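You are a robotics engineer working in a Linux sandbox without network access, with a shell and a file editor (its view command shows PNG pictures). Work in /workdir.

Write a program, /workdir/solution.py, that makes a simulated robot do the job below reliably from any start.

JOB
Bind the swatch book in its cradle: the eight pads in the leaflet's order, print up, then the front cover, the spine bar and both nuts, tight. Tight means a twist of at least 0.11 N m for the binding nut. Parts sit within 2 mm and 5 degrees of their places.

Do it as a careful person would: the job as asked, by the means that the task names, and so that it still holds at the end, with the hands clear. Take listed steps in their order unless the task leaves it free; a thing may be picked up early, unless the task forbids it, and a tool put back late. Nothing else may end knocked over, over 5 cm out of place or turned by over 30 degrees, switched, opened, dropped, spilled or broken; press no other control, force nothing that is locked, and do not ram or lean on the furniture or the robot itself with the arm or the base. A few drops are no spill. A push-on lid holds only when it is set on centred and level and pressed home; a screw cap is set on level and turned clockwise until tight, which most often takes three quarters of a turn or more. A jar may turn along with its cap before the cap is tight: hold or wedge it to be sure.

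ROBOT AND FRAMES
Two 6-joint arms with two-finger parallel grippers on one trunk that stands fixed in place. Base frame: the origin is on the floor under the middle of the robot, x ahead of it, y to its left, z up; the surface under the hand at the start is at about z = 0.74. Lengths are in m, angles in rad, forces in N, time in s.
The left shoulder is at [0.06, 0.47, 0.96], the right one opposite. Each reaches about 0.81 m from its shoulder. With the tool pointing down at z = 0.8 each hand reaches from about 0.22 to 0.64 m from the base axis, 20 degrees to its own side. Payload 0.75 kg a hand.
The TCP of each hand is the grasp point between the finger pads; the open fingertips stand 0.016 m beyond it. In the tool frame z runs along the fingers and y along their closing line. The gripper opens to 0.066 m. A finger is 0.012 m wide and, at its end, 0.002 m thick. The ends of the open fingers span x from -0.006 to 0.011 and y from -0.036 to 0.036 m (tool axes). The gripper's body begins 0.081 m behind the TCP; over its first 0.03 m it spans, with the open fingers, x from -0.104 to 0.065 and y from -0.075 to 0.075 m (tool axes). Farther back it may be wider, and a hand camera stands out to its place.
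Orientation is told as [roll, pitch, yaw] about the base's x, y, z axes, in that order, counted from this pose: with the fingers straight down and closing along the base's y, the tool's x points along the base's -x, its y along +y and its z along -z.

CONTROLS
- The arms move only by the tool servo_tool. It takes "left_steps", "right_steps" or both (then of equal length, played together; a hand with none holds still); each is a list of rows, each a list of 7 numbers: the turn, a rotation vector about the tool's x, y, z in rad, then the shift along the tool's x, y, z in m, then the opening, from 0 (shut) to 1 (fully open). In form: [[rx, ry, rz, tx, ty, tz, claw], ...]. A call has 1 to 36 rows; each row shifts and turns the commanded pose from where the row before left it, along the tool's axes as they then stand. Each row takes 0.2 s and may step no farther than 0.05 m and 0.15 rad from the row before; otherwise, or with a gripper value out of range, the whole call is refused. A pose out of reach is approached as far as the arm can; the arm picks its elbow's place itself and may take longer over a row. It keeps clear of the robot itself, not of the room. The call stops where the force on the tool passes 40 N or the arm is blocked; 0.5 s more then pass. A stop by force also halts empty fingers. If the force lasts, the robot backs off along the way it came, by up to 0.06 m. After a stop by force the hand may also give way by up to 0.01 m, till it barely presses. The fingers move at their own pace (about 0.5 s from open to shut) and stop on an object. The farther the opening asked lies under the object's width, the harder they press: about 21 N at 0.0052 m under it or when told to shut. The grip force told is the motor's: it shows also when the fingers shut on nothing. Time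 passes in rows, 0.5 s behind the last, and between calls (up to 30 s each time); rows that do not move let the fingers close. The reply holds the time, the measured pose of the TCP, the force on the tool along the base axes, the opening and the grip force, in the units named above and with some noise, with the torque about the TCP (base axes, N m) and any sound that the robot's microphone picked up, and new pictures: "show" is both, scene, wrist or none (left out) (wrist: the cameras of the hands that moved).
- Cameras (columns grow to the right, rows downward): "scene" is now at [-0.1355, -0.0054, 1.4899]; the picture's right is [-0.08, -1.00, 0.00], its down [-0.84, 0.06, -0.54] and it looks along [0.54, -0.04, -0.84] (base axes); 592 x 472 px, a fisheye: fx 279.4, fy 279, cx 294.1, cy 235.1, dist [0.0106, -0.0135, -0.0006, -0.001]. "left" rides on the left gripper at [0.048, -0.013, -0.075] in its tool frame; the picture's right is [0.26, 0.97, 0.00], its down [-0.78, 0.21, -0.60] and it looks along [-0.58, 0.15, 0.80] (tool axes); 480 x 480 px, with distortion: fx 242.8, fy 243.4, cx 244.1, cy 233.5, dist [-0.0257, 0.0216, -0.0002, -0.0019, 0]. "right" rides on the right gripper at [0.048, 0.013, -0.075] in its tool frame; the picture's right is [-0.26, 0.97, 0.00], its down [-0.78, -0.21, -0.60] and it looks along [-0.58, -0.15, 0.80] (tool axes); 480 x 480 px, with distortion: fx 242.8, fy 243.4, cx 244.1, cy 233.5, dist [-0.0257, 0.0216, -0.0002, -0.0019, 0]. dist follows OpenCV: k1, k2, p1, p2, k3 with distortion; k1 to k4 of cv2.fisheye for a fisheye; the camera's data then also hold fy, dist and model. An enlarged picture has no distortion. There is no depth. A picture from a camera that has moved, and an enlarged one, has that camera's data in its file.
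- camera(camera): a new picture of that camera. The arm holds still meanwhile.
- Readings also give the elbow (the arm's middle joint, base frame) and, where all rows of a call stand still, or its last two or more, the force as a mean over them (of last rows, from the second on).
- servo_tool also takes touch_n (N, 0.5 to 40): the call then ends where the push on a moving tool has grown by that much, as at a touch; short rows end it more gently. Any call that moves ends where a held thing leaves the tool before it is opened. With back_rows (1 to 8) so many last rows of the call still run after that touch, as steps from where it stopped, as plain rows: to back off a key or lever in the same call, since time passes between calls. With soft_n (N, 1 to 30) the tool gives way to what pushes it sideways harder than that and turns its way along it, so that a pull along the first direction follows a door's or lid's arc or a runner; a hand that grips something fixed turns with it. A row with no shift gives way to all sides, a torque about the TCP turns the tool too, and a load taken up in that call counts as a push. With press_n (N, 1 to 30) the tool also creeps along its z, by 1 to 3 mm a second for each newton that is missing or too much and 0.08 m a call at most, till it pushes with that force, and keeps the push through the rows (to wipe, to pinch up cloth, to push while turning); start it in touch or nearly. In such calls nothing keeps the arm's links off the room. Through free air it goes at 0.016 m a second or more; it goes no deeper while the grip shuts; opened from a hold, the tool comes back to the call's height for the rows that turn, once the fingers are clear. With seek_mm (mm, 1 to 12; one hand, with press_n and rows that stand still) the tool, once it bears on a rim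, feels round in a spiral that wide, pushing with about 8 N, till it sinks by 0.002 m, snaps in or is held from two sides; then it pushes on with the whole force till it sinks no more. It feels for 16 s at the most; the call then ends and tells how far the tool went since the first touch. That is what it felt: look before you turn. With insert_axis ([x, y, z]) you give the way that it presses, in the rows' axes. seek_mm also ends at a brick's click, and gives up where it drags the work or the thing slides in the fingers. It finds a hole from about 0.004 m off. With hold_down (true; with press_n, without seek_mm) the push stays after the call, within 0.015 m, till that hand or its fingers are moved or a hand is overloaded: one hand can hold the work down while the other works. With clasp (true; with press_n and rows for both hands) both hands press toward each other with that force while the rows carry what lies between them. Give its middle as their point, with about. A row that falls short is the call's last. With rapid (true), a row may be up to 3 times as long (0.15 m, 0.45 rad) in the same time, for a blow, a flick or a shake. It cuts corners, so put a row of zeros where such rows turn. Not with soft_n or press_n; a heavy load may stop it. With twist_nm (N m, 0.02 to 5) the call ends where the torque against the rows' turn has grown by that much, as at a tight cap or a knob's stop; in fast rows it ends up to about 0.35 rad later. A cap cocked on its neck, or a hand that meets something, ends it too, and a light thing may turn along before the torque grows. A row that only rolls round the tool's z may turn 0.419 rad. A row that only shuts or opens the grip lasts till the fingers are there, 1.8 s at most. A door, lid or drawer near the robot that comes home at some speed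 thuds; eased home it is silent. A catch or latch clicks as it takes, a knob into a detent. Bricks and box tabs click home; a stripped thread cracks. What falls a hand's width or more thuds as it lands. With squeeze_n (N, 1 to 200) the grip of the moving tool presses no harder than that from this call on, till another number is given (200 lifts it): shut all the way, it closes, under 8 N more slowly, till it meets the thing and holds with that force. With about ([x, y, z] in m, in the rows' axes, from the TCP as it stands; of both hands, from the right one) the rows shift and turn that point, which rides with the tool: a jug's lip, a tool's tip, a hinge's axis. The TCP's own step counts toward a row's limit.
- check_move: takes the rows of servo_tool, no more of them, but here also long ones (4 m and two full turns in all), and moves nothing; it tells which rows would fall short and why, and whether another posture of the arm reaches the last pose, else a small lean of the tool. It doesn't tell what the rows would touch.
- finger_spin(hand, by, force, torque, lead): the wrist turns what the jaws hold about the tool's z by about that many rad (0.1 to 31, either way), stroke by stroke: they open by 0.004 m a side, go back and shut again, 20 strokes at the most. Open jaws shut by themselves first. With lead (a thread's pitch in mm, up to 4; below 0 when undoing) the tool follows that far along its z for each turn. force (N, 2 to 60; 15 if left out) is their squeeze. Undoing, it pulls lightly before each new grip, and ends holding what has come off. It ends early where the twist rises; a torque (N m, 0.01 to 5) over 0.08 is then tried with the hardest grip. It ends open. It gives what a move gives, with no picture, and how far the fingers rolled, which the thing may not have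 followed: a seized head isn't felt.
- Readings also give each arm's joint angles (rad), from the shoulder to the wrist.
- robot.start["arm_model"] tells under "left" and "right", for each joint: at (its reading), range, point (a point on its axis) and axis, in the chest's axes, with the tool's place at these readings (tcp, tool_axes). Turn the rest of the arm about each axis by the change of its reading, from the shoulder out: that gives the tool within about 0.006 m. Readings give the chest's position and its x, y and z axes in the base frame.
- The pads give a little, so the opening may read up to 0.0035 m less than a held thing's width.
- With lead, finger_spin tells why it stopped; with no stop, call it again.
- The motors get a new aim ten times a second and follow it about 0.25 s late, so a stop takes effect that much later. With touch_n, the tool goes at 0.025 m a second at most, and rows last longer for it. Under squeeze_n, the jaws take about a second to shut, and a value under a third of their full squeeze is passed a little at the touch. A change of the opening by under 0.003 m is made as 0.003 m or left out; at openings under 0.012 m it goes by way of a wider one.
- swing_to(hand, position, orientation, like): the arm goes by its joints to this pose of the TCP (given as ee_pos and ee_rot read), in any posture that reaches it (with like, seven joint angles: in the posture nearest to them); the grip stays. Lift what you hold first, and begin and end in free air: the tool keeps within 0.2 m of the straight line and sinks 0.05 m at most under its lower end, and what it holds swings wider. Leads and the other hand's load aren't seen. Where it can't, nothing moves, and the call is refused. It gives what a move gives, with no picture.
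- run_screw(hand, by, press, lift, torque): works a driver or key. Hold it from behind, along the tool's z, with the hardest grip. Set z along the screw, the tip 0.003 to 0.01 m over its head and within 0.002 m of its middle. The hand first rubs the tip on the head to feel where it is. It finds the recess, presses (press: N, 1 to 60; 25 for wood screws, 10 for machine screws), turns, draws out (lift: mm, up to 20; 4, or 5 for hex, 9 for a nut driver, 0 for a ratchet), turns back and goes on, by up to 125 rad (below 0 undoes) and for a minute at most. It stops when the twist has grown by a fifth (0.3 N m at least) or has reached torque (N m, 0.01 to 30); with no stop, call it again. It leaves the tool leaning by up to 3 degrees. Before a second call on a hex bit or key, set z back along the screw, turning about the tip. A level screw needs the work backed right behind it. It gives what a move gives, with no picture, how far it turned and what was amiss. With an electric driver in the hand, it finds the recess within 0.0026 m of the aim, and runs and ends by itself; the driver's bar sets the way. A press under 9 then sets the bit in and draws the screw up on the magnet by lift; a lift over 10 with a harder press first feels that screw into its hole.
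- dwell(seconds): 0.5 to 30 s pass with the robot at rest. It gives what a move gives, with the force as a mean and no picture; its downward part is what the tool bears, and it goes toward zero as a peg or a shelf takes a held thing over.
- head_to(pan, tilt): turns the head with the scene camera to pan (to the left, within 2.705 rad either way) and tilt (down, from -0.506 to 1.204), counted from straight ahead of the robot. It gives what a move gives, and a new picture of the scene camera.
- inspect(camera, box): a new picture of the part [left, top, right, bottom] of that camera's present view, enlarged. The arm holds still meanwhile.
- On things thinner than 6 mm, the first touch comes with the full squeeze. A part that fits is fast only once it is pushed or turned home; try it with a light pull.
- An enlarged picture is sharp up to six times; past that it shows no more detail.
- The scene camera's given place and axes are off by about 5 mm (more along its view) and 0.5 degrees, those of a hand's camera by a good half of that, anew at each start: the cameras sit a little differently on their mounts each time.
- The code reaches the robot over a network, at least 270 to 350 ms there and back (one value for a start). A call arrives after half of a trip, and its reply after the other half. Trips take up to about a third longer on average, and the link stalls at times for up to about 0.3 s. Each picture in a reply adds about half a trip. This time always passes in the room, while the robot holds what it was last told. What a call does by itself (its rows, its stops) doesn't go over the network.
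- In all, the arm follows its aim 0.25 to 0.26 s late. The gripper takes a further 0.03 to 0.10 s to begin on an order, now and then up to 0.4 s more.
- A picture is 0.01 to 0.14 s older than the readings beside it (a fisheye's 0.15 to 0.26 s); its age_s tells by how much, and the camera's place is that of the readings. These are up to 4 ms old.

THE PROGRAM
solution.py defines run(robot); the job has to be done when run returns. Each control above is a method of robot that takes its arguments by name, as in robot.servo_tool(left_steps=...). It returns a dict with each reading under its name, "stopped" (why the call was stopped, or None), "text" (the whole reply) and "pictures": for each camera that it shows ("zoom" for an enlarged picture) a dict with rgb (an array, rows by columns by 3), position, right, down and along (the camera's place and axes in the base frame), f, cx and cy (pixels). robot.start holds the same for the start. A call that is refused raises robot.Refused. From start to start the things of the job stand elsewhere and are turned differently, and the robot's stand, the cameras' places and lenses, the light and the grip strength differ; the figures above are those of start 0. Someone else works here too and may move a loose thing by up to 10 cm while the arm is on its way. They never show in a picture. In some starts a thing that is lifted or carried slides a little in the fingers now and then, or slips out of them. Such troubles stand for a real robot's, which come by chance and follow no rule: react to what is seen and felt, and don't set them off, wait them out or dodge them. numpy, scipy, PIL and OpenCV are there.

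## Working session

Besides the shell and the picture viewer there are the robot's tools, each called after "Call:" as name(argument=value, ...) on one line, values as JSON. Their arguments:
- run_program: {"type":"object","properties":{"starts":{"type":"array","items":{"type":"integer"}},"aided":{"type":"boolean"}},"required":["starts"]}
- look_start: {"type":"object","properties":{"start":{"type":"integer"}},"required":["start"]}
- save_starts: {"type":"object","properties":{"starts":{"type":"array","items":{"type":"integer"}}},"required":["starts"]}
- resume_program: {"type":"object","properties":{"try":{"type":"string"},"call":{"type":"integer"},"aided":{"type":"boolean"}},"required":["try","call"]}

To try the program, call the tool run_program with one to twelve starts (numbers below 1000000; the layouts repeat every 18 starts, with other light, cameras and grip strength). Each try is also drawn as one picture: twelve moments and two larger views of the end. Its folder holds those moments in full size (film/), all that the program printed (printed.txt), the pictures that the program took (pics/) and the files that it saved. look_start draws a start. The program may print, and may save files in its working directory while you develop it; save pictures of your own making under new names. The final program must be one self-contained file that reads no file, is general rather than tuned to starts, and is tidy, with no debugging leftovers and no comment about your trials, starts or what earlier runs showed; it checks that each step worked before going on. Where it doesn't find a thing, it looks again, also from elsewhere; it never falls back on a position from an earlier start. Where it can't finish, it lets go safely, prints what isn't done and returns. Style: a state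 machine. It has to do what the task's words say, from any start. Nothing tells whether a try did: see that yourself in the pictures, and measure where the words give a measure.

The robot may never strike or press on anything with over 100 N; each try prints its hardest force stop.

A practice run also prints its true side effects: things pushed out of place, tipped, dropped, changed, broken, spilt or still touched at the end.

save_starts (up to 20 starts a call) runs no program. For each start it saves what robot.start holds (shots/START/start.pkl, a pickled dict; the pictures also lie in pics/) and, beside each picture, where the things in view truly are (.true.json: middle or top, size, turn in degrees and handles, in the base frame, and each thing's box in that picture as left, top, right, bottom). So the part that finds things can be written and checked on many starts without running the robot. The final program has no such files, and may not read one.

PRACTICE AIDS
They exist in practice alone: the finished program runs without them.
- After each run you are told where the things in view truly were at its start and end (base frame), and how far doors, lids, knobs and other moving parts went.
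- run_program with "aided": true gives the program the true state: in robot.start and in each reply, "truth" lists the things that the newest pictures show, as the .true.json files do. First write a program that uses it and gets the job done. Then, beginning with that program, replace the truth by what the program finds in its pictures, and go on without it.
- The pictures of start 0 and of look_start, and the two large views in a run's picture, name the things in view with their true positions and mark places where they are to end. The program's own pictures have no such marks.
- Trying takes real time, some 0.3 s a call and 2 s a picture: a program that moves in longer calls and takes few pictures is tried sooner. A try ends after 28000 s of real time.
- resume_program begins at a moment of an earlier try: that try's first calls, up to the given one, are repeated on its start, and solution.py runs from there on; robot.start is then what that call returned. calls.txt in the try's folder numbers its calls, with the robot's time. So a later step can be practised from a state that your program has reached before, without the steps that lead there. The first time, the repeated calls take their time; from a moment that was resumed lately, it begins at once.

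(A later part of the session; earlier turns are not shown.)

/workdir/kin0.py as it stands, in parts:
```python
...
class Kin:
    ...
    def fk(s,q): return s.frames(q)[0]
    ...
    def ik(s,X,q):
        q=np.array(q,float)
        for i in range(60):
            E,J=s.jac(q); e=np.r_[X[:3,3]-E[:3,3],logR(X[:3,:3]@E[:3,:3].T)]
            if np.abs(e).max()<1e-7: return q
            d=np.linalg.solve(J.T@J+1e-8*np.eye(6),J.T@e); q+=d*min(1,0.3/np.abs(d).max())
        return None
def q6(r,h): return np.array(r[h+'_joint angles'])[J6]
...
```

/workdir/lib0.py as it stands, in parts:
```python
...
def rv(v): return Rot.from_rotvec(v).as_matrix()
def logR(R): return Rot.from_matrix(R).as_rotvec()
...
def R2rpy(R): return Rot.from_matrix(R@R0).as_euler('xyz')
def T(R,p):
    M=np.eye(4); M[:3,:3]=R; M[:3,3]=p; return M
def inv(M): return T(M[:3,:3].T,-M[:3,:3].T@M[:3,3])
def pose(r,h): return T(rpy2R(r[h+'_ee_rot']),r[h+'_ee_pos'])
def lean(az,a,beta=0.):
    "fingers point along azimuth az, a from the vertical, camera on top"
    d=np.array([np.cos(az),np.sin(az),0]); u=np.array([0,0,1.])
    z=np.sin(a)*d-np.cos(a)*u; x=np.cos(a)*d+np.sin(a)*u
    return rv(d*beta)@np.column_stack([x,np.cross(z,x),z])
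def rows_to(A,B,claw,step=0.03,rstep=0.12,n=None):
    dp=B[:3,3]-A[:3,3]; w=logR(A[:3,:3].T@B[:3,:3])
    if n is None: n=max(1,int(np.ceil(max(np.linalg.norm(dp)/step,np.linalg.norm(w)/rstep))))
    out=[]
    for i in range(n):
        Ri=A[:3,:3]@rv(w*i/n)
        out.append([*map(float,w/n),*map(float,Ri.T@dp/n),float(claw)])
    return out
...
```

View /workdir/tmp/a.png

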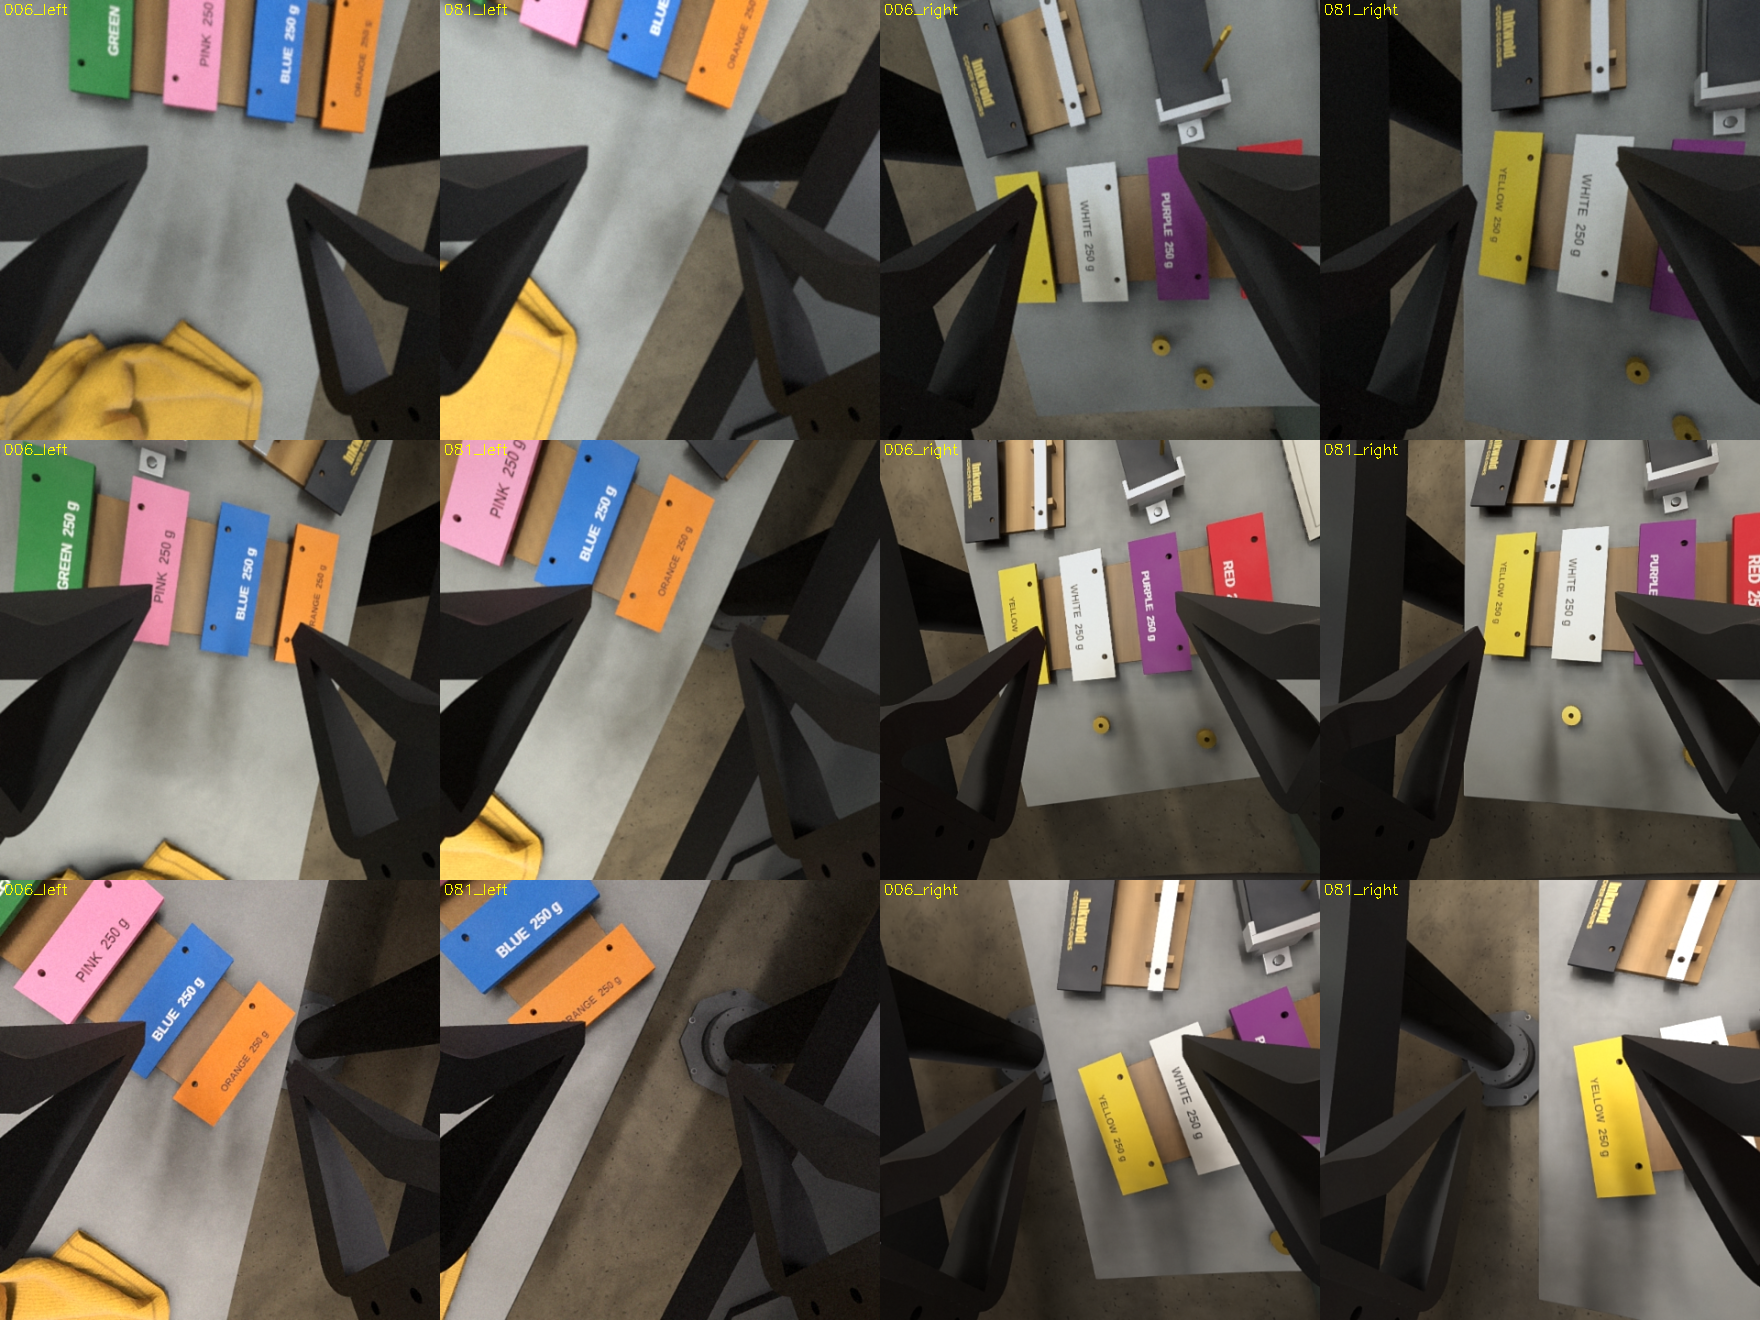

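View /workdir/tmp/b.png

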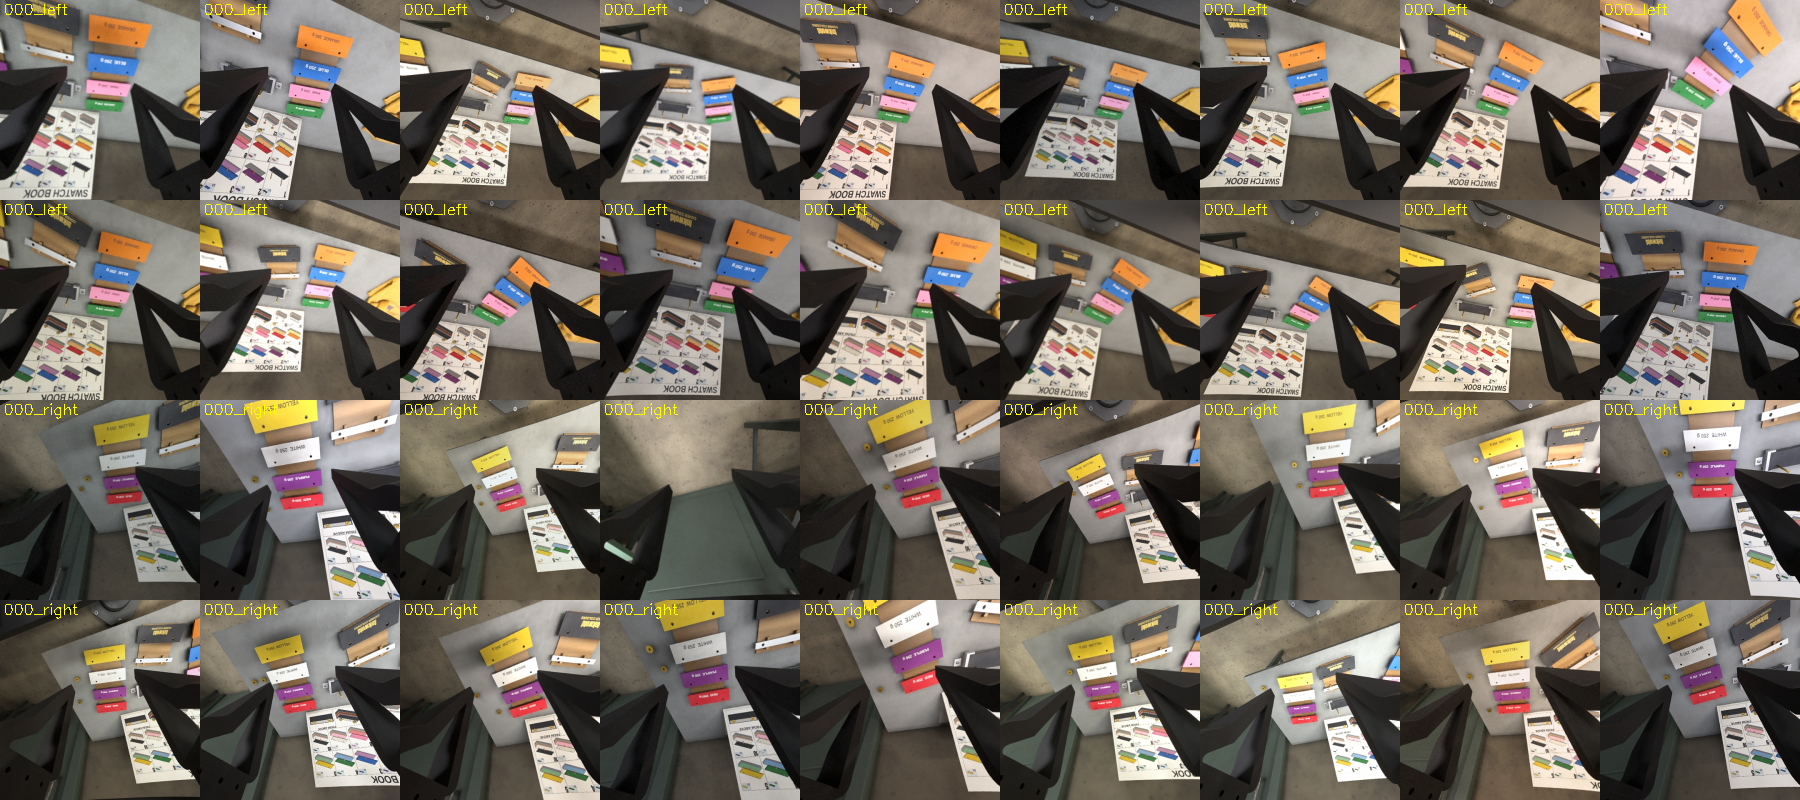

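```bash
cd /workdir; cat > vis0.py <<'EOF'
class View:
    def __init__(s,p):
        s.rgb=np.asarray(p['rgb']); s.img=cv2.GaussianBlur(s.rgb.astype(np.float32),(0,0),0.7)
        R=np.column_stack([p['right'],p['down'],p['along']]); u,_,v=np.linalg.svd(R)
        s.T=T(u@v,p['position']); s.f=np.array([p['f'],p.get('fy',p['f'])]); s.c=np.array([p['cx'],p['cy']])
        s.k=p.get('dist'); s.model=p.get('model'); s.mask=None
    def pix(s,X):
        X=np.asarray(X,float); z=np.maximum(X[...,2:],1e-4); x=X[...,:2]/z
        if s.k is not None:
            r2=(x**2).sum(-1,keepdims=True); k=s.k
            if s.model=='fisheye':
                r=np.sqrt(r2)+1e-12; t=np.arctan(r); t2=t*t
                x=x*t*(1+t2*(k[0]+t2*(k[1]+t2*(k[2]+t2*k[3]))))/r
            else:
                a,b=x[...,:1],x[...,1:]
                x=x*(1+r2*(k[0]+r2*k[1]))+np.concatenate([2*k[2]*a*b+k[3]*(r2+2*a*a),k[2]*(r2+2*b*b)+2*k[3]*a*b],-1)
        return x*s.f+s.c
    def sample(s,uv):
        sh=uv.shape[:-1]; m=uv.reshape(-1,sh[-1] if len(sh)>1 else 1,2).astype(np.float32)
        return cv2.remap(s.img,m[...,0],m[...,1],cv2.INTER_LINEAR,borderMode=cv2.BORDER_REPLICATE).reshape(*sh,3)
    def ok(s,uv,m=3):
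        H,W=s.rgb.shape[:2]; g=(uv[...,0]>m)&(uv[...,0]<W-1-m)&(uv[...,1]>m)&(uv[...,1]<H-1-m)
        if s.mask is not None:
            i=np.clip(uv,0,[W-1,H-1]).astype(int); g&=s.mask[i[...,1],i[...,0]]==0
        return g
def ap(M,X): return np.asarray(X)@M[:3,:3].T+M[:3,3]
def plate(L,W,hy,hr,step=0.003):
    P=[];N=[];K=[]
    for sg in (1,-1):
        for t in np.arange(-L/2+.003,L/2-.0029,step): P.append([t,sg*W/2,0]); N.append([0,sg,0]); K.append(0 if sg>0 else 1)
        for t in np.linspace(-W/2+.003,W/2-.003,max(5,int(W/step))): P.append([sg*L/2,t,0]); N.append([sg,0,0]); K.append(2 if sg>0 else 3)
        for a in np.arange(16)*np.pi/8:
            d=np.array([np.cos(a),np.sin(a),0]); P.append(np.array([sg*.05,hy,0])+hr*d); N.append(-d); K.append(4 if sg>0 else 5)
    return np.array(P),np.array(N,float),np.array(K)
def find_edges(v,M,P,N,c0,L):
    "M: part to camera"
    uv=v.pix(ap(M,P)); t=v.pix(ap(M,P+1e-4*np.cross(N,[0,0,1.])))-uv; o=v.pix(ap(M,P+1e-4*N))-uv
    n=np.stack([t[:,1],-t[:,0]],1); n/=np.linalg.norm(n,axis=1)[:,None]+1e-12; n*=np.sign((n*o).sum(1))[:,None]
    k=np.arange(-L-3,L+3.01,0.5); S=uv[:,None]+k[None,:,None]*n[:,None]
    d=np.linalg.norm(v.sample(S)-c0,axis=-1)
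    g=d[:,7:-5]-d[:,5:-7]; inner=d[:,:-12]; kk=k[6:-6]
    sc=g/(1+(inner/(0.18*np.linalg.norm(c0)+8))**2)*np.exp(-0.5*(kk/(L*0.8))**2)*v.ok(S[:,6:-6])
    i=np.clip(sc.argmax(1),1,len(kk)-2); r=np.arange(len(P))
    a,b,c=g[r,i-1],g[r,i],g[r,i+1]
    off=kk[i]+0.5*np.clip(0.5*(a-c)/np.minimum(a-2*b+c,-1e-6),-1,1)
    good=(sc[r,i]>2.5)&v.ok(uv)&(ap(M,P)[:,2]>0.02)
    return uv+off[:,None]*n,n,good
def twist(x): return T(rv(x[3:]),x[:3])
def load(f):
    import json
    p=json.load(open(f[:-4]+'.json')); p['rgb']=cv2.imread(f)[...,::-1]; return View(p)
EOF
cat > an3.py <<'EOF'
exec(open('lib0.py').read()); exec(open('kin0.py').read()); exec(open('vis0.py').read())
import json,sys
from scipy.optimize import least_squares
HUE=dict(purple=148,blue=107,green=68,yellow=25,orange=13,red=178,pink=165)
def world(st):
    t=json.load(open(f'shots/{st}/pics/000_scene.true.json'))['things']
    return {x['name'].split()[0]:T(rv([0,0,np.radians(x['yaw'])]),[*x['centre'][:2],0.763]) for x in t if 'swatch' in x['name']}
P,N,Kd=plate(.15,.052,.017,.0035)
def fmask(v):
    m=((v.img.max(-1)<62)).astype(np.uint8); m=cv2.morphologyEx(m,cv2.MORPH_OPEN,np.ones((15,15))); return cv2.dilate(m,np.ones((9,9)))
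def solve(v,W,C):
    v.mask=fmask(v)
    hsv=cv2.cvtColor(v.rgb,cv2.COLOR_RGB2HSV).astype(int)
    g=np.array([[x,y,0] for x in np.linspace(-.07,.07,15) for y in np.linspace(-.023,.023,6)])
    maps={n:((abs((hsv[...,0]-h+90)%180-90)<7)&(hsv[...,1]>(50 if n=='pink' else 150))&((hsv[...,1]<150)|(n!='pink'))).astype(np.float32) for n,h in HUE.items()}
    best=None
    for dx in np.arange(-.05,.0501,.005):
        for dy in np.arange(-.05,.0501,.005):
            s=0
            for n in HUE:
                uv=v.pix(ap(inv(C)@W[n],g)+inv(C)[:3,:3]@[dx,dy,0]); o=v.ok(uv); i=uv[o].astype(int); s+=(maps[n][i[:,1],i[:,0]]-0.5).sum()
            if best is None or s>best[0]: best=(s,dx,dy)
    Ci=inv(C)@T(np.eye(3),[best[1],best[2],0])
    for L in (14,10,6,4,3,2.5):
        A=[];B=[];Nn=[]
        for n in W:
            M=Ci@W[n]; uv=v.pix(ap(M,g)); o=v.ok(uv)&(ap(M,g)[:,2]>0.02)
            if o.sum()<20: continue
            c0=np.median(v.sample(uv[o]),0)
            e,nn,gd=find_edges(v,M,P,N,c0,L)
            if L>5: gd&=Kd<4
            A.append(ap(W[n],P[gd]));B.append(e[gd]);Nn.append(nn[gd])
        if not A: return None,0,0
        A,B,Nn=map(np.vstack,(A,B,Nn))
        f=lambda x:((v.pix(ap(twist(x)@Ci,A))-B)*Nn).sum(1)
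        r=least_squares(f,np.zeros(6),loss='soft_l1' if L>5 else 'cauchy',f_scale=max(L/6,0.4),x_scale=1e-3); Ci=twist(r.x)@Ci
    return inv(Ci),np.median(abs(r.fun)),len(A)
if __name__=='__main__':
  np.set_printoptions(precision=1); out={}
  for st in (0,9,11):
    D=pickle.load(open(f'runs/005_start{st}/log.pkl','rb')); W=world(st)
    for h in ('left','right'):
        print(st,h)
        for i,l in enumerate(D['log']):
            if h not in l['r']['pictures']: continue
            v=View(l['r']['pictures'][h]); C,res,n=solve(v,W,v.T)
            if C is None: continue
            E=pose(l['r'],h); Et=C@inv(v.T)@E; w=np.array([0,0,-.2])
            print(i,'tcp',(Et-E)[:3,3]*1e3,'wrist',(ap(Et,w)-ap(E,w))*1e3,'rot',np.degrees(logR(Et[:3,:3]@E[:3,:3].T)),'%.2f'%res,n,'q',q6(l['r'],h))
            out[st,h,i]=(Et,E,res,n,l['qc'][h])
  pickle.dump(out,open('tmp/true5.pkl','wb'))
EOF
time python3 an3.py
```

```text
0 left
2 tcp [-1.3  0.2 -4.1] wrist [-2.5 -3.9 -1.4] rot [ 1.4 -1.2 -1.2] 0.36 414 q [0.3 0.3 1.8 0.7 1.  1.5]
5 tcp [-1.  -0.2 -3.9] wrist [-2.2 -4.6 -1. ] rot [ 1.5 -1.2 -1.3] 0.37 406 q [0.3 0.3 1.8 0.7 1.  1.5]
8 tcp [-1.2 -0.1 -4.2] wrist [-2.6 -4.5 -1.4] rot [ 1.4 -1.2 -1.2] 0.35 395 q [0.3 0.3 1.8 0.7 1.  1.5]
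11 tcp [-0.7  0.1 -4.3] wrist [-1.9 -3.8 -1.7] rot [ 1.3 -1.2 -1.2] 0.35 442 q [0.3 0.3 1.8 0.7 1.  1.5]
14 tcp [-1.1  0.2 -4.4] wrist [-2.3 -3.8 -1.8] rot [ 1.3 -1.3 -1.3] 0.35 430 q [0.3 0.3 1.8 0.7 1.  1.5]
17 tcp [-0.9  0.4 -4.5] wrist [-2.2 -3.2 -2.1] rot [ 1.2 -1.2 -1.2] 0.38 441 q [0.3 0.3 1.8 0.7 1.  1.5]
20 tcp [-0.9  0.2 -4.5] wrist [-2.1 -3.6 -2. ] rot [ 1.3 -1.2 -1.2] 0.37 444 q [0.3 0.3 1.8 0.7 1.  1.5]
23 tcp [-1.2  0.4 -4.3] wrist [-2.6 -3.5 -1.7] rot [ 1.3 -1.2 -1.1] 0.38 439 q [0.3 0.3 1.8 0.7 1.  1.5]
26 tcp [-1.2  0.5 -4.9] wrist [-2.8 -3.1 -2.5] rot [ 1.2 -1.3 -1.1] 0.39 435 q [0.3 0.3 1.8 0.7 1.  1.5]
29 tcp [-0.9  0.2 -4.3] wrist [-2.1 -3.6 -1.8] rot [ 1.3 -1.2 -1.3] 0.35 434 q [0.3 0.3 1.8 0.7 1.  1.5]
32 tcp [-1.1  0.7 -4.7] wrist [-2.6 -2.8 -2.4] rot [ 1.2 -1.3 -1.1] 0.37 441 q [0.3 0.3 1.8 0.7 1.  1.5]
35 tcp [-0.9  0.4 -4.7] wrist [-2.3 -3.1 -2.4] rot [ 1.2 -1.3 -1.2] 0.36 434 q [0.3 0.3 1.8 0.7 1.  1.5]
38 tcp [-5.7  0.7 -6.4] wrist [-9.5 -1.3 -4.3] rot [ 0.8 -1.8 -0.3] 0.35 519 q [0.3 0.9 0.8 0.8 1.3 1.7]
43 tcp [-0.  -1.3 -2.3] wrist [-2.5 -6.4  0.3] rot [ 1.5 -1.4 -1.2] 0.36 375 q [0.4 0.2 1.8 0.5 1.  1.5]
48 tcp [ 1.2  2.5 -4.1] wrist [ 1.  -0.7 -2. ] rot [ 0.8 -1.  -1.4] 0.38 252 q [0.3 0.1 2.1 0.7 1.1 1.3]
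58 tcp [ 0.7  1.3 -1.9] wrist [-0.1 -0.1 -1.3] rot [ 0.6 -0.9 -1.2] 0.28 173 q [ 0.4 -0.1  2.3  0.6  0.7  1.8]
63 tcp [-0.7 -2.9 -0.6] wrist [-3.1 -6.   0.6] rot [ 1.  -1.4 -1.5] 0.31 273 q [0.7 0.1 2.1 0.5 0.7 2.1]
68 tcp [ 0.5 -2.3 -0.5] wrist [-0.7 -4.6  0.4] rot [ 0.8 -1.1 -1.6] 0.32 360 q [0.7 0.1 2.  0.5 0.7 2.2]
73 tcp [-0.1 -0.7 -4.1] wrist [-2.4 -4.9 -2. ] rot [ 1.1 -1.3 -1.3] 0.33 331 q [0.5 0.4 1.7 0.5 1.1 1.6]
78 tcp [-3.2 -0.1 -6.4] wrist [-4.7 -3.7 -3.4] rot [ 1.3 -1.3 -0.9] 0.39 603 q [0.2 0.7 1.3 0.8 1.2 1.5]
83 tcp [-1.  -0.7 -3.4] wrist [-1.8 -4.7 -0.5] rot [ 1.5 -1.3 -1.3] 0.35 602 q [0.4 0.2 1.9 0.8 0.9 1.5]
88 tcp [-1.7 -0.3 -5.2] wrist [-2.6 -4.5 -1.8] rot [ 1.3 -1.3 -1.3] 0.26 595 q [0.3 0.4 1.7 0.8 1.1 1.5]
93 tcp [-2.8 -0.  -6.6] wrist [-5.7 -3.2 -4.1] rot [ 0.9 -1.5 -0.8] 0.35 547 q [0.4 0.8 1.  0.6 1.4 1.6]
98 tcp [-1.8 -0.4 -5.4] wrist [-4.8 -4.4 -2.8] rot [ 1.  -1.5 -1.2] 0.35 516 q [0.4 0.7 1.2 0.5 1.3 1.6]
103 tcp [-4.  -0.2 -5. ] wrist [-8.6 -3.6 -2.7] rot [ 1.  -1.9 -0.7] 0.26 418 q [0.3 0.9 0.8 0.5 1.4 1.7]
0 right
2 tcp [ -3.2   0.3 -11.8] wrist [ 0.2 12.4 -4.4] rot [-4.1  1.7 -0.8] 0.32 375 q [0.3 0.3 1.8 0.7 1.  1.5]
5 tcp [ -2.3   0.9 -12.8] wrist [ 2.4 13.2 -5.2] rot [-4.2  2.1 -0.8] 0.37 332 q [0.3 0.3 1.8 0.7 1.  1.5]
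8 tcp [ -3.1  -0.3 -11.9] wrist [ 0.8 11.  -5. ] rot [-3.9  1.8 -0.8] 0.34 343 q [0.3 0.3 1.8 0.7 1.  1.5]
11 tcp [ -2.9  -0.1 -11.9] wrist [ 0.6 11.3 -4.8] rot [-3.9  1.7 -0.9] 0.35 372 q [0.3 0.3 1.8 0.7 1.  1.5]
14 tcp [ -3.    0.7 -12.1] wrist [ 0.9 13.  -4.6] rot [-4.2  1.8 -0.8] 0.31 371 q [0.3 0.3 1.8 0.7 1.  1.5]
17 tcp [ -2.7   1.2 -12.4] wrist [ 1.  13.7 -4.7] rot [-4.2  1.8 -0.9] 0.33 334 q [0.3 0.3 1.8 0.7 1.  1.5]
20 tcp [ -3.   -0.2 -11.8] wrist [ 0.6 10.8 -4.9] rot [-3.8  1.8 -0.9] 0.34 375 q [0.3 0.3 1.8 0.7 1.  1.5]
23 tcp [ -3.6  -0.3 -11.5] wrist [-0.8 11.1 -4.5] rot [-3.9  1.5 -0.9] 0.33 373 q [0.3 0.3 1.8 0.7 1.  1.5]
26 tcp [ -3.2   0.2 -11.8] wrist [-0.1 11.8 -4.6] rot [-3.9  1.6 -0.9] 0.33 374 q [0.3 0.3 1.8 0.7 1.  1.5]
29 tcp [ -2.9   0.8 -12.3] wrist [ 1.  13.1 -4.7] rot [-4.2  1.8 -0.8] 0.33 374 q [0.3 0.3 1.8 0.7 1.  1.5]
32 tcp [ -2.9  -0.7 -11.4] wrist [ 0.7  9.8 -4.9] rot [-3.6  1.8 -0.9] 0.36 356 q [0.3 0.3 1.8 0.7 1.  1.5]
35 tcp [ -3.4  -0.2 -11.6] wrist [-0.4 11.  -4.6] rot [-3.8  1.6 -0.9] 0.37 375 q [0.3 0.3 1.8 0.7 1.  1.5]
38 tcp [-7.9 -0.  -9.9] wrist [-11.3  16.1  -1.2] rot [-5.3 -0.8 -0.6] 0.32 263 q [0.3 0.  2.2 0.6 1.  1.3]
43 tcp [ -6.2  -0.5 -12.6] wrist [-6.3 11.9 -4.1] rot [-4.5  0.3 -0.5] 0.34 497 q [0.5 0.4 1.7 0.8 1.1 1.4]
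48 tcp [ -1.   -0.5 -11.5] wrist [-0.9 13.9 -5.3] rot [-4.8  0.7 -1.5] 0.28 323 q [0.3 0.5 1.5 0.5 1.2 1.7]
53 tcp [-2.   0.3 -8. ] wrist [-3.6 15.1 -3.5] rot [-4.5  0.1 -1.7] 0.26 456 q [0.2 0.6 1.4 0.4 1.2 1.8]
58 tcp [ -6.9   1.1 -12.3] wrist [ 0.3 14.8 -2.8] rot [-5.1  2.5  0.3] 0.31 284 q [0.2 0.3 2.  0.8 1.1 1.1]
63 tcp [ -5.2   3.  -10.3] wrist [-3.9 13.1 -3.5] rot [-3.3  1.2 -1. ] 0.20 341 q [0.2 0.5 1.6 0.7 0.9 1.6]
68 tcp [ 0.1 -1.1 -9.7] wrist [ 0.6 11.8 -4.8] rot [-4.   0.6 -1.3] 0.24 367 q [0.3 0.3 1.7 0.5 1.  1.5]
73 tcp [ -3.8   1.7 -13.7] wrist [-3.4 15.6 -3.9] rot [-5.6  1.4 -1.8] 0.24 462 q [0.2 0.8 1.  0.7 1.5 1.4]
78 tcp [ -0.7   1.8 -12.4] wrist [-5.7 15.3 -4.9] rot [-4.8 -0.  -3.2] 0.27 385 q [0.4 1.  0.6 0.5 1.5 1.7]
83 tcp [  6.  -45.1   8.4] wrist [  5.5 -63.4  -3.7] rot [ 5.9  3.4 -5.3] 0.63 204 q [0.4 1.1 0.5 0.5 1.4 1.8]
88 tcp [-5.3 -9.8 -0.5] wrist [ -6.2 -15.3  -5.9] rot [ 2.6  1.4 -1.8] 1.03 449 q [0.2 0.6 1.5 0.9 0.9 1.5]
93 tcp [ 0.2  0.9 -8.7] wrist [-1.8 11.6 -5. ] rot [-3.1  0.  -1.6] 0.28 352 q [0.4 0.4 1.6 0.4 0.9 2.1]
98 tcp [-2.4  0.2 -8.5] wrist [-5.2 13.2 -3.8] rot [-3.9 -0.2 -1.7] 0.21 346 q [0.3 0.5 1.4 0.4 1.1 1.8]
103 tcp [-1.6  0.8 -8.8] wrist [-5.2 16.1 -3.3] rot [-4.7 -0.1 -2.9] 0.22 307 q [0.2 0.9 0.8 0.4 1.4 1.5]
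9 left
2 tcp [-0.1 -0.3 -2.8] wrist [ 9.  -3.3 -1.4] rot [ 0.9  1.6 -2.3] 0.20 536 q [0.3 0.3 1.8 0.7 1.  1.5]
5 tcp [-0.2 -0.3 -2.6] wrist [ 8.9 -3.3 -1.1] rot [ 0.9  1.6 -2.3] 0.21 534 q [0.3 0.3 1.8 0.7 1.  1.5]
8 tcp [-0.3 -0.2 -2.7] wrist [ 8.9 -3.2 -1.3] rot [ 0.9  1.6 -2.4] 0.21 531 q [0.3 0.3 1.8 0.7 1.  1.5]
11 tcp [-0.1 -0.3 -2.7] wrist [ 9.1 -3.2 -1.2] rot [ 0.9  1.6 -2.3] 0.19 534 q [0.3 0.3 1.8 0.7 1.  1.5]
14 tcp [-0.2 -0.5 -2.7] wrist [ 8.9 -3.4 -1.3] rot [ 0.9  1.6 -2.3] 0.22 535 q [0.3 0.3 1.8 0.7 1.  1.5]
17 tcp [ 0.  -0.2 -2.5] wrist [ 9.2 -2.9 -1.1] rot [ 0.9  1.6 -2.3] 0.20 530 q [0.3 0.3 1.8 0.7 1.  1.5]
20 tcp [-0.3 -0.2 -2.6] wrist [ 8.8 -2.9 -1.2] rot [ 0.8  1.6 -2.3] 0.20 530 q [0.3 0.3 1.8 0.7 1.  1.5]
23 tcp [-0.5 -0.3 -2.7] wrist [ 8.7 -3.1 -1.2] rot [ 0.9  1.6 -2.3] 0.19 533 q [0.3 0.3 1.8 0.7 1.  1.5]
26 tcp [-0.2 -0.2 -2.7] wrist [ 9.  -3.  -1.3] rot [ 0.8  1.6 -2.3] 0.22 534 q [0.3 0.3 1.8 0.7 1.  1.5]
29 tcp [-0.2 -0.3 -2.8] wrist [ 8.9 -3.1 -1.3] rot [ 0.9  1.6 -2.3] 0.19 533 q [0.3 0.3 1.8 0.7 1.  1.5]
32 tcp [-0.3 -0.2 -2.6] wrist [ 8.9 -3.1 -1.2] rot [ 0.9  1.6 -2.3] 0.20 538 q [0.3 0.3 1.8 0.7 1.  1.5]
35 tcp [-0.2 -0.2 -2.8] wrist [ 9.  -2.9 -1.4] rot [ 0.8  1.6 -2.3] 0.20 535 q [0.3 0.3 1.8 0.7 1.  1.5]
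38 tcp [-1.7 -0.3 -4.7] wrist [ 6.4 -4.1 -1.9] rot [ 1.3  1.2 -2.1] 0.28 483 q [0.3 0.9 0.8 0.8 1.3 1.7]
43 tcp [ 0.6  3.2 -3.2] wrist [ 8.7  0.1 -2.3] rot [ 0.8  1.6 -2.1] 0.17 447 q [0.4 0.2 1.8 0.5 1.  1.5]
48 tcp [-0.1  1.1 -2. ] wrist [ 8.2 -2.8 -1.4] rot [ 0.8  1.4 -2.4] 0.15 293 q [0.3 0.1 2.1 0.7 1.1 1.3]
53 tcp [ 0.6  1.9 -3.6] wrist [ 8.  -1.4 -2.6] rot [ 1.   1.6 -1.6] 0.22 294 q [0.2 0.7 1.1 0.4 1.3 1.4]
58 tcp [-0.2 -0.3 -2.5] wrist [ 8.5 -3.3  0.1] rot [ 1.2  1.6 -2.2] 0.18 384 q [ 0.4 -0.1  2.3  0.6  0.7  1.8]
63 tcp [ 0.2  4.  -2.8] wrist [ 8.   0.3 -1.3] rot [ 1.1  1.5 -2.1] 0.13 244 q [0.7 0.1 2.1 0.5 0.7 2.1]
68 tcp [-1.3  2.8 -3.8] wrist [ 5.1 -1.3 -1.5] rot [ 1.4  1.1 -2.1] 0.16 307 q [0.7 0.1 2.1 0.5 0.7 2.2]
73 tcp [ 0.7  3.6 -2.7] wrist [ 8.3 -0.9 -2.3] rot [ 1.   1.6 -2. ] 0.19 400 q [0.5 0.4 1.7 0.5 1.1 1.6]
78 tcp [-0.7 -0.1 -4.1] wrist [ 8.5 -2.  -3.4] rot [ 0.5  1.5 -2.4] 0.15 481 q [0.2 0.7 1.3 0.8 1.2 1.5]
83 tcp [-0.9  0.7 -3.8] wrist [ 8.2  0.2 -3.2] rot [ 0.2  1.4 -2.4] 0.19 448 q [0.4 0.2 1.9 0.8 0.8 1.5]
88 tcp [-0.4  0.8 -3.1] wrist [ 9.1 -1.9 -3. ] rot [ 0.5  1.6 -2.5] 0.20 403 q [0.3 0.4 1.7 0.8 1.1 1.5]
93 tcp [-0.4  2.8 -3.1] wrist [ 7.3 -1.6 -2.5] rot [ 1.   1.4 -2. ] 0.24 511 q [0.4 0.8 1.  0.6 1.3 1.6]
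98 tcp [-0.   2.7 -2.9] wrist [ 7.4 -2.4 -2.2] rot [ 1.2  1.5 -2. ] 0.19 482 q [0.4 0.7 1.2 0.5 1.3 1.6]
103 tcp [-0.6  2.7 -3.7] wrist [ 6.3 -1.5 -2.3] rot [ 1.1  1.3 -1.7] 0.24 465 q [0.3 0.9 0.8 0.5 1.4 1.6]
9 right
2 tcp [28.1 24.1 -8.3] wrist [61.1 32.3 -6.6] rot [-2.9 11.8 -0.8] 0.57 294 q [0.3 0.3 1.8 0.7 1.  1.5]
5 tcp [ 8.4 -0.7  8.7] wrist [13.8 -7.9  3.5] rot [ 2.4  4.1 -3.1] 0.19 289 q [0.3 0.3 1.8 0.7 1.  1.5]
8 tcp [ 5.5 -5.  11.1] wrist [  6.8 -14.8   4. ] rot [ 3.3  2.9 -3.5] 0.21 493 q [0.3 0.3 1.8 0.7 1.  1.5]
11 tcp [28.9 25.9 -9. ] wrist [63.  35.3 -6.8] rot [-3.3 12.1 -0.7] 0.57 291 q [0.3 0.3 1.8 0.7 1.  1.5]
14 tcp [ 5.3 -5.3 11.2] wrist [  6.8 -14.9   4.2] rot [ 3.3  3.  -3.4] 0.21 495 q [0.3 0.3 1.8 0.7 1.  1.5]
17 tcp [ 26.3  60.5 -29.5] wrist [ 76.8  89.6 -20.8] rot [-9.  14.4  4.3] 0.65 156 q [0.3 0.3 1.8 0.7 1.  1.5]
20 tcp [ 5.2 -5.1 11.2] wrist [  6.9 -14.6   4.3] rot [ 3.3  3.  -3.3] 0.22 495 q [0.3 0.3 1.8 0.7 1.  1.5]
23 tcp [ 25.3  50.6 -34.8] wrist [ 76.1  71.9 -30.4] rot [-6.7 15.4  2.9] 0.69 161 q [0.3 0.3 1.8 0.7 1.  1.5]
26 tcp [ 6.4 -4.3 10.8] wrist [  9.2 -13.4   4.2] rot [ 3.1  3.3 -3.3] 0.22 485 q [0.3 0.3 1.8 0.7 1.  1.5]
29 tcp [ 8.5 -0.   9. ] wrist [14.2 -6.9  4.1] rot [ 2.3  4.2 -3.1] 0.18 289 q [0.3 0.3 1.8 0.7 1.  1.5]
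32 tcp [ 5.9 -4.7 10.9] wrist [  8.4 -14.1   4.2] rot [ 3.2  3.2 -3.3] 0.21 487 q [0.3 0.3 1.8 0.7 1.  1.5]
35 tcp [23.3 37.5 -6.5] wrist [54.8 53.4 -0.3] rot [-5.2  9.9  1.1] 0.58 216 q [0.3 0.3 1.8 0.7 1.  1.5]
38 tcp [ 6.  -0.4 11.8] wrist [ 8.9 -9.   6.2] rot [ 2.3  3.3 -3.9] 0.16 330 q [0.3 0.  2.2 0.7 1.  1.3]
43 tcp [ 4.6 -7.8 14.2] wrist [  5.3 -18.7   5.2] rot [ 3.2  3.  -3.4] 0.26 420 q [0.5 0.4 1.7 0.8 1.1 1.4]
48 tcp [-19.   57.2   2.3] wrist [-19.5 111.   19.2] rot [-16.6   0.4  -1.8] 0.84 153 q [0.3 0.5 1.5 0.5 1.2 1.7]
53 tcp [ -5.2 -61.2   9.3] wrist [ -0.7 -71.5   5.2] rot [ 3.1  2.6 -3.2] 0.09 233 q [0.2 0.6 1.4 0.4 1.1 1.8]
58 tcp [ 8.1 -4.8 12.3] wrist [  6.  -14.7   3.2] rot [ 3.2  2.7 -3.7] 0.25 405 q [0.1 0.3 2.  0.8 1.1 1.1]
63 tcp [ 4.4 -8.1 10.6] wrist [  4.7 -18.    3.2] rot [ 4.1  2.6 -3.3] 0.21 489 q [0.2 0.5 1.6 0.7 0.9 1.6]
68 tcp [ 12.7  14.5 -11.9] wrist [ 37.4  11.8 -15.7] rot [ 0.7  8.5 -1.8] 0.44 264 q [0.3 0.3 1.7 0.5 1.  1.5]
73 tcp [  5.5  37.3 -26.8] wrist [ 37.4  46.5 -32.9] rot [-1.8  9.   4. ] 0.71 266 q [0.2 0.8 1.  0.7 1.5 1.4]
78 tcp [-4.7 -5.9 11.9] wrist [ -4.7 -13.1   7.7] rot [ 2.1  0.9 -1.6] 0.35 359 q [0.4 1.  0.6 0.5 1.5 1.7]
83 tcp [ 1.6 -8.8 12.5] wrist [  7.6 -18.3   6. ] rot [ 3.1  3.2 -1.8] 0.32 404 q [0.4 1.1 0.5 0.5 1.4 1.8]
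88 tcp [ 6.6 -8.3 12.9] wrist [  6.  -15.6   5.6] rot [ 3.6  2.8 -3.1] 0.23 779 q [0.2 0.6 1.5 0.9 0.9 1.5]
93 tcp [ 2.9 -4.7  7.7] wrist [  8.8 -12.5   5.1] rot [ 2.9  3.4 -3.5] 0.19 484 q [0.4 0.4 1.6 0.4 0.9 2.1]
98 tcp [ 3.  -4.1  9.1] wrist [  7.6 -14.6   4.4] rot [ 3.2  2.9 -3.4] 0.17 527 q [0.3 0.5 1.4 0.4 1.1 1.8]
103 tcp [ 0.9 -5.6 10.2] wrist [  5.4 -17.4   4.9] rot [ 3.6  2.5 -2.6] 0.23 463 q [0.2 0.9 0.8 0.4 1.4 1.5]
11 left
2 tcp [-3.8  1.3 -3.3] wrist [-7.6 -1.9 -1.1] rot [ 1.1 -1.1  0.3] 0.15 423 q [0.3 0.3 1.8 0.7 1.  1.5]
5 tcp [-3.7  1.6 -3.3] wrist [-7.4 -1.7 -1.1] rot [ 1.1 -1.1  0.3] 0.14 422 q [0.3 0.3 1.8 0.7 1.  1.5]
8 tcp [-3.5  1.5 -3.5] wrist [-7.3 -1.6 -1.3] rot [ 1.1 -1.1  0.3] 0.13 415 q [0.3 0.3 1.8 0.7 1.  1.5]
11 tcp [-3.8  1.4 -3.5] wrist [-7.7 -1.9 -1.3] rot [ 1.1 -1.1  0.4] 0.17 439 q [0.3 0.3 1.8 0.7 1.  1.5]
14 tcp [-3.6  1.5 -3.6] wrist [-7.5 -1.7 -1.5] rot [ 1.1 -1.1  0.4] 0.16 437 q [0.3 0.3 1.8 0.7 1.  1.5]
17 tcp [-3.7  1.4 -3.5] wrist [-7.7 -1.9 -1.4] rot [ 1.1 -1.1  0.4] 0.14 435 q [0.3 0.3 1.8 0.7 1.  1.5]
20 tcp [-3.8  1.2 -3.3] wrist [-7.8 -2.2 -1.1] rot [ 1.2 -1.1  0.4] 0.15 440 q [0.3 0.3 1.8 0.7 1.  1.5]
23 tcp [-3.8  1.4 -3.4] wrist [-7.6 -1.9 -1.1] rot [ 1.1 -1.1  0.3] 0.15 434 q [0.3 0.3 1.8 0.7 1.  1.5]
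26 tcp [-3.8  1.6 -3.4] wrist [-7.6 -1.7 -1.2] rot [ 1.1 -1.1  0.3] 0.14 432 q [0.3 0.3 1.8 0.7 1.  1.5]
29 tcp [-3.7  1.4 -3.3] wrist [-7.6 -1.8 -1.2] rot [ 1.1 -1.1  0.4] 0.15 435 q [0.3 0.3 1.8 0.7 1.  1.5]
32 tcp [-3.3  1.3 -3.5] wrist [-7.1 -2.  -1.3] rot [ 1.1 -1.1  0.3] 0.17 437 q [0.3 0.3 1.8 0.7 1.  1.5]
35 tcp [-3.6  1.4 -3.5] wrist [-7.4 -1.9 -1.3] rot [ 1.1 -1.1  0.4] 0.14 435 q [0.3 0.3 1.8 0.7 1.  1.5]
38 tcp [-1.9  0.5 -4.5] wrist [-5.4 -1.5 -2.3] rot [ 0.9 -0.7  0.7] 0.18 366 q [0.3 0.9 0.8 0.8 1.3 1.7]
43 tcp [-3.1  1.4 -3.1] wrist [-7.8 -1.  -1.7] rot [ 0.8 -1.4  0.3] 0.16 360 q [0.4 0.2 1.8 0.5 1.  1.5]
48 tcp [-3.9  1.  -4.8] wrist [-8.6 -2.4 -1.8] rot [ 1.2 -1.4  0.3] 0.12 175 q [0.3 0.1 2.1 0.7 1.1 1.3]
53 tcp [-1.8  2.1 -2.2] wrist [-5.8 -0.7 -1. ] rot [ 0.9 -1.1  0.3] 0.15 296 q [0.2 0.7 1.1 0.4 1.3 1.4]
58 tcp [-4.  -0.2 -2.9] wrist [-8.2 -3.5 -1.6] rot [ 1.  -1.2  0.3] 0.16 236 q [ 0.4 -0.1  2.3  0.6  0.7  1.8]
63 tcp [-0.6 -0.3  8.3] wrist [ 1.9 -3.7  9.8] rot [ 1.   0.7 -0.1] 0.09 69 q [0.7 0.1 2.1 0.5 0.7 2.1]
68 tcp [-3.1 -1.1 -0.8] wrist [-6.5 -3.3 -0.1] rot [ 0.7 -1.   0.1] 0.12 166 q [0.7 0.1 2.  0.5 0.7 2.2]
73 tcp [-4.2  1.3 -4.3] wrist [-11.3  -1.   -2.2] rot [ 0.7 -2.1  0.2] 0.15 300 q [0.5 0.4 1.7 0.5 1.1 1.6]
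78 tcp [-2.6  0.6 -3.9] wrist [-5.7 -2.7 -1.1] rot [ 1.2 -0.8  0.4] 0.18 527 q [0.2 0.7 1.3 0.8 1.2 1.5]
83 tcp [-3.7  1.2 -3.7] wrist [-7.6 -1.7 -1.7] rot [ 1.  -1.1  0.4] 0.13 367 q [0.4 0.2 1.9 0.8 0.8 1.5]
88 tcp [-3.4  1.5 -4. ] wrist [-7.  -0.9 -1.5] rot [ 1.  -1.   0.4] 0.17 354 q [0.3 0.4 1.7 0.8 1.1 1.5]
93 tcp [-1.6  1.1 -3.9] wrist [-5.  -0.8 -1.9] rot [ 0.7 -0.9  0.4] 0.18 448 q [0.4 0.8 1.1 0.6 1.3 1.6]
98 tcp [-1.3  1.4 -3.2] wrist [-4.7 -0.3 -1.6] rot [ 0.6 -0.9  0.4] 0.21 423 q [0.4 0.7 1.2 0.5 1.3 1.6]
103 tcp [-1.4  1.1 -3.5] wrist [-5.1 -1.  -2. ] rot [ 0.7 -1.   0.5] 0.21 485 q [0.3 0.9 0.8 0.5 1.4 1.7]
11 right
2 tcp [-1.  -0.6  1.7] wrist [ 2.4 -7.4 -3.3] rot [ 2.4  1.5 -0.4] 0.16 311 q [0.3 0.3 1.8 0.7 1.  1.5]
5 tcp [-0.6 -0.7  1.7] wrist [ 2.9 -7.6 -3.2] rot [ 2.4  1.5 -0.4] 0.25 321 q [0.3 0.3 1.8 0.7 1.  1.5]
8 tcp [-0.7 -0.4  1.7] wrist [ 2.7 -7.2 -3.3] rot [ 2.4  1.5 -0.4] 0.26 309 q [0.3 0.3 1.8 0.7 1.  1.5]
11 tcp [-1.1 -0.3  1.5] wrist [ 2.2 -6.8 -3.2] rot [ 2.3  1.4 -0.4] 0.15 310 q [0.3 0.3 1.8 0.7 1.  1.5]
14 tcp [-0.8 -0.6  1.8] wrist [ 2.7 -7.6 -3.2] rot [ 2.4  1.5 -0.4] 0.21 313 q [0.3 0.3 1.8 0.7 1.  1.5]
17 tcp [-0.8 -0.7  1.8] wrist [ 2.8 -7.6 -3.2] rot [ 2.4  1.5 -0.4] 0.21 311 q [0.3 0.3 1.8 0.7 1.  1.5]
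20 tcp [-0.9 -0.7  1.5] wrist [ 2.6 -7.7 -3.5] rot [ 2.4  1.4 -0.3] 0.16 311 q [0.3 0.3 1.8 0.7 1.  1.5]
23 tcp [-0.7 -0.4  1.7] wrist [ 2.8 -7.3 -3.2] rot [ 2.4  1.5 -0.4] 0.16 323 q [0.3 0.3 1.8 0.7 1.  1.5]
26 tcp [-0.6 -0.5  1.7] wrist [ 2.9 -7.2 -3.2] rot [ 2.3  1.5 -0.4] 0.17 319 q [0.3 0.3 1.8 0.7 1.  1.5]
29 tcp [-0.5 -0.4  1.7] wrist [ 3.1 -7.3 -3.3] rot [ 2.4  1.5 -0.4] 0.21 320 q [0.3 0.3 1.8 0.7 1.  1.5]
32 tcp [-0.7 -0.4  1.6] wrist [ 2.6 -7.  -3.2] rot [ 2.3  1.4 -0.4] 0.19 320 q [0.3 0.3 1.8 0.7 1.  1.5]
35 tcp [-0.8 -0.7  1.6] wrist [ 2.6 -7.7 -3.3] rot [ 2.4  1.4 -0.4] 0.17 311 q [0.3 0.3 1.8 0.7 1.  1.5]
38 tcp [1.1 1.1 3.4] wrist [ 8.  -4.4 -0.9] rot [ 1.7  2.6 -0.5] 0.14 73 q [0.3 0.  2.2 0.6 1.  1.3]
43 tcp [-2.5 -2.7  2.1] wrist [ 1.5 -7.9 -3. ] rot [ 1.9  1.6 -0.1] 0.28 266 q [0.5 0.4 1.7 0.8 1.1 1.4]
48 tcp [-2.  -0.5  0.9] wrist [ 1.6 -5.8 -2.4] rot [ 1.7  1.4 -0.5] 0.34 303 q [0.3 0.5 1.5 0.5 1.2 1.7]
53 tcp [-1.5  0.1  0.5] wrist [ 2.3 -6.4 -2. ] rot [ 2.   1.4 -0.6] 0.22 469 q [0.2 0.6 1.4 0.4 1.1 1.8]
58 tcp [-7.7  0.9  1.2] wrist [-14.   -5.6  -3.6] rot [ 2.5 -2.  -0.5] 0.21 148 q [0.2 0.3 2.  0.8 1.1 1.1]
63 tcp [ 0.4 -0.1  1.9] wrist [ 3.7 -7.3 -2.9] rot [ 2.6  1.4 -0.4] 0.20 454 q [0.2 0.5 1.6 0.7 0.9 1.6]
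68 tcp [-2.1 -0.8 -0.2] wrist [ 2.1 -6.8 -3.1] rot [ 1.9  1.6 -0.6] 0.21 353 q [0.3 0.3 1.7 0.5 1.  1.5]
73 tcp [-2.2 -4.2  5.3] wrist [  1.2 -11.6  -1.8] rot [2.8 1.3 0. ] 0.30 403 q [0.2 0.8 1.  0.7 1.5 1.4]
78 tcp [-2.3 -3.3  2.9] wrist [ 3.5 -8.2 -0.9] rot [1.7 1.8 0.2] 0.35 417 q [0.4 1.  0.6 0.5 1.5 1.7]
83 tcp [-2.2 -3.8  3.4] wrist [ 3.7 -9.2 -0.4] rot [1.8 1.9 0.2] 0.37 432 q [0.4 1.1 0.5 0.5 1.4 1.8]
88 tcp [-4.5 28.9  1.8] wrist [-1.  26.7  0.4] rot [0.7 0.8 0.6] 0.28 265 q [0.2 0.6 1.5 0.9 0.9 1.5]
93 tcp [-1.6 -1.6 -1.6] wrist [ 2.  -6.4 -3.1] rot [ 1.6  1.4 -0.6] 0.27 411 q [0.4 0.4 1.6 0.4 0.9 2.1]
98 tcp [-1.6 -1.1  0.5] wrist [ 2.5 -7.4 -2.2] rot [ 2.   1.5 -0.6] 0.16 433 q [0.3 0.5 1.4 0.4 1.1 1.8]
103 tcp [-1.9 -1.2  0.4] wrist [ 3.6 -7.5 -2.4] rot [ 1.9  1.8 -0.3] 0.30 514 q [0.2 0.9 0.8 0.4 1.4 1.5]
real	0m42.802s
user	0m42.409s
sys	0m0.472s
```

```bash
cd /workdir; cat > e3.py <<'EOF'
def run(robot):
    log=[]
    K={h:Kin(robot.start,h) for h in ('left','right')}
    cmd={}; qc={}
    for h,sg,p in (('left',1,[0.5,0.12,0.88]),('right',-1,[0.575,-0.17,0.88])):
        X=T(lean(-sg*np.pi/2,0.6),p)
        r=robot.swing_to(hand=h,position=X[:3,3].tolist(),orientation=R2rpy(X[:3,:3]).tolist())
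        cmd[h]=X; qc[h]=K[h].ik(X,q6(r,h))
    def go(qs,tag,still=0):
        rows={}
        for h in qs[0]:
            Ts=[K[h].fk(qc[h])]+[K[h].fk(q[h]) for q in qs]
            rows[h+'_steps']=sum([rows_to(A,B,1,n=1) for A,B in zip(Ts[:-1],Ts[1:])],[])+[[0,0,0,0,0,0,1]]*still
            qc[h]=qs[-1][h].copy()
        r=robot.servo_tool(**rows)
        log.append(dict(tag=tag,qc={h:qc[h].copy() for h in qc},r={k:v for k,v in r.items() if k!='text'}))
        if r['stopped']: print(r['stopped'])
    base={h:qc[h].copy() for h in qc}
    for j,n,d in ((0,10,.001),(1,22,.002),(2,22,.002),(3,10,.0015),(4,10,.0015),(5,10,.0015)):
        for k in list(range(1,n+1))+list(range(n-1,-1,-1))+list(range(1,n//2+1)):
            go([{h:base[h]+k*d*np.eye(6)[j] for h in qc}],j)
        go([base],'b')
    rng=np.random.default_rng(0); band=np.array([2,13,9,3,4,3])*1e-3
    for k in range(16):
        off=rng.choice([-1,1],6)*0.02
        go([{h:base[h]+off for h in qc}],'off')
        go([{h:base[h]+band*a*(-1)**i for h in qc} for i,a in enumerate(np.repeat(np.linspace(1.8,0,10),1))],'dith',still=1)
    pickle.dump(dict(log=log,start=robot.start),open('log.pkl','wb'))
EOF
cat lib0.py kin0.py e3.py > solution.py
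```

```text
(no output)
```

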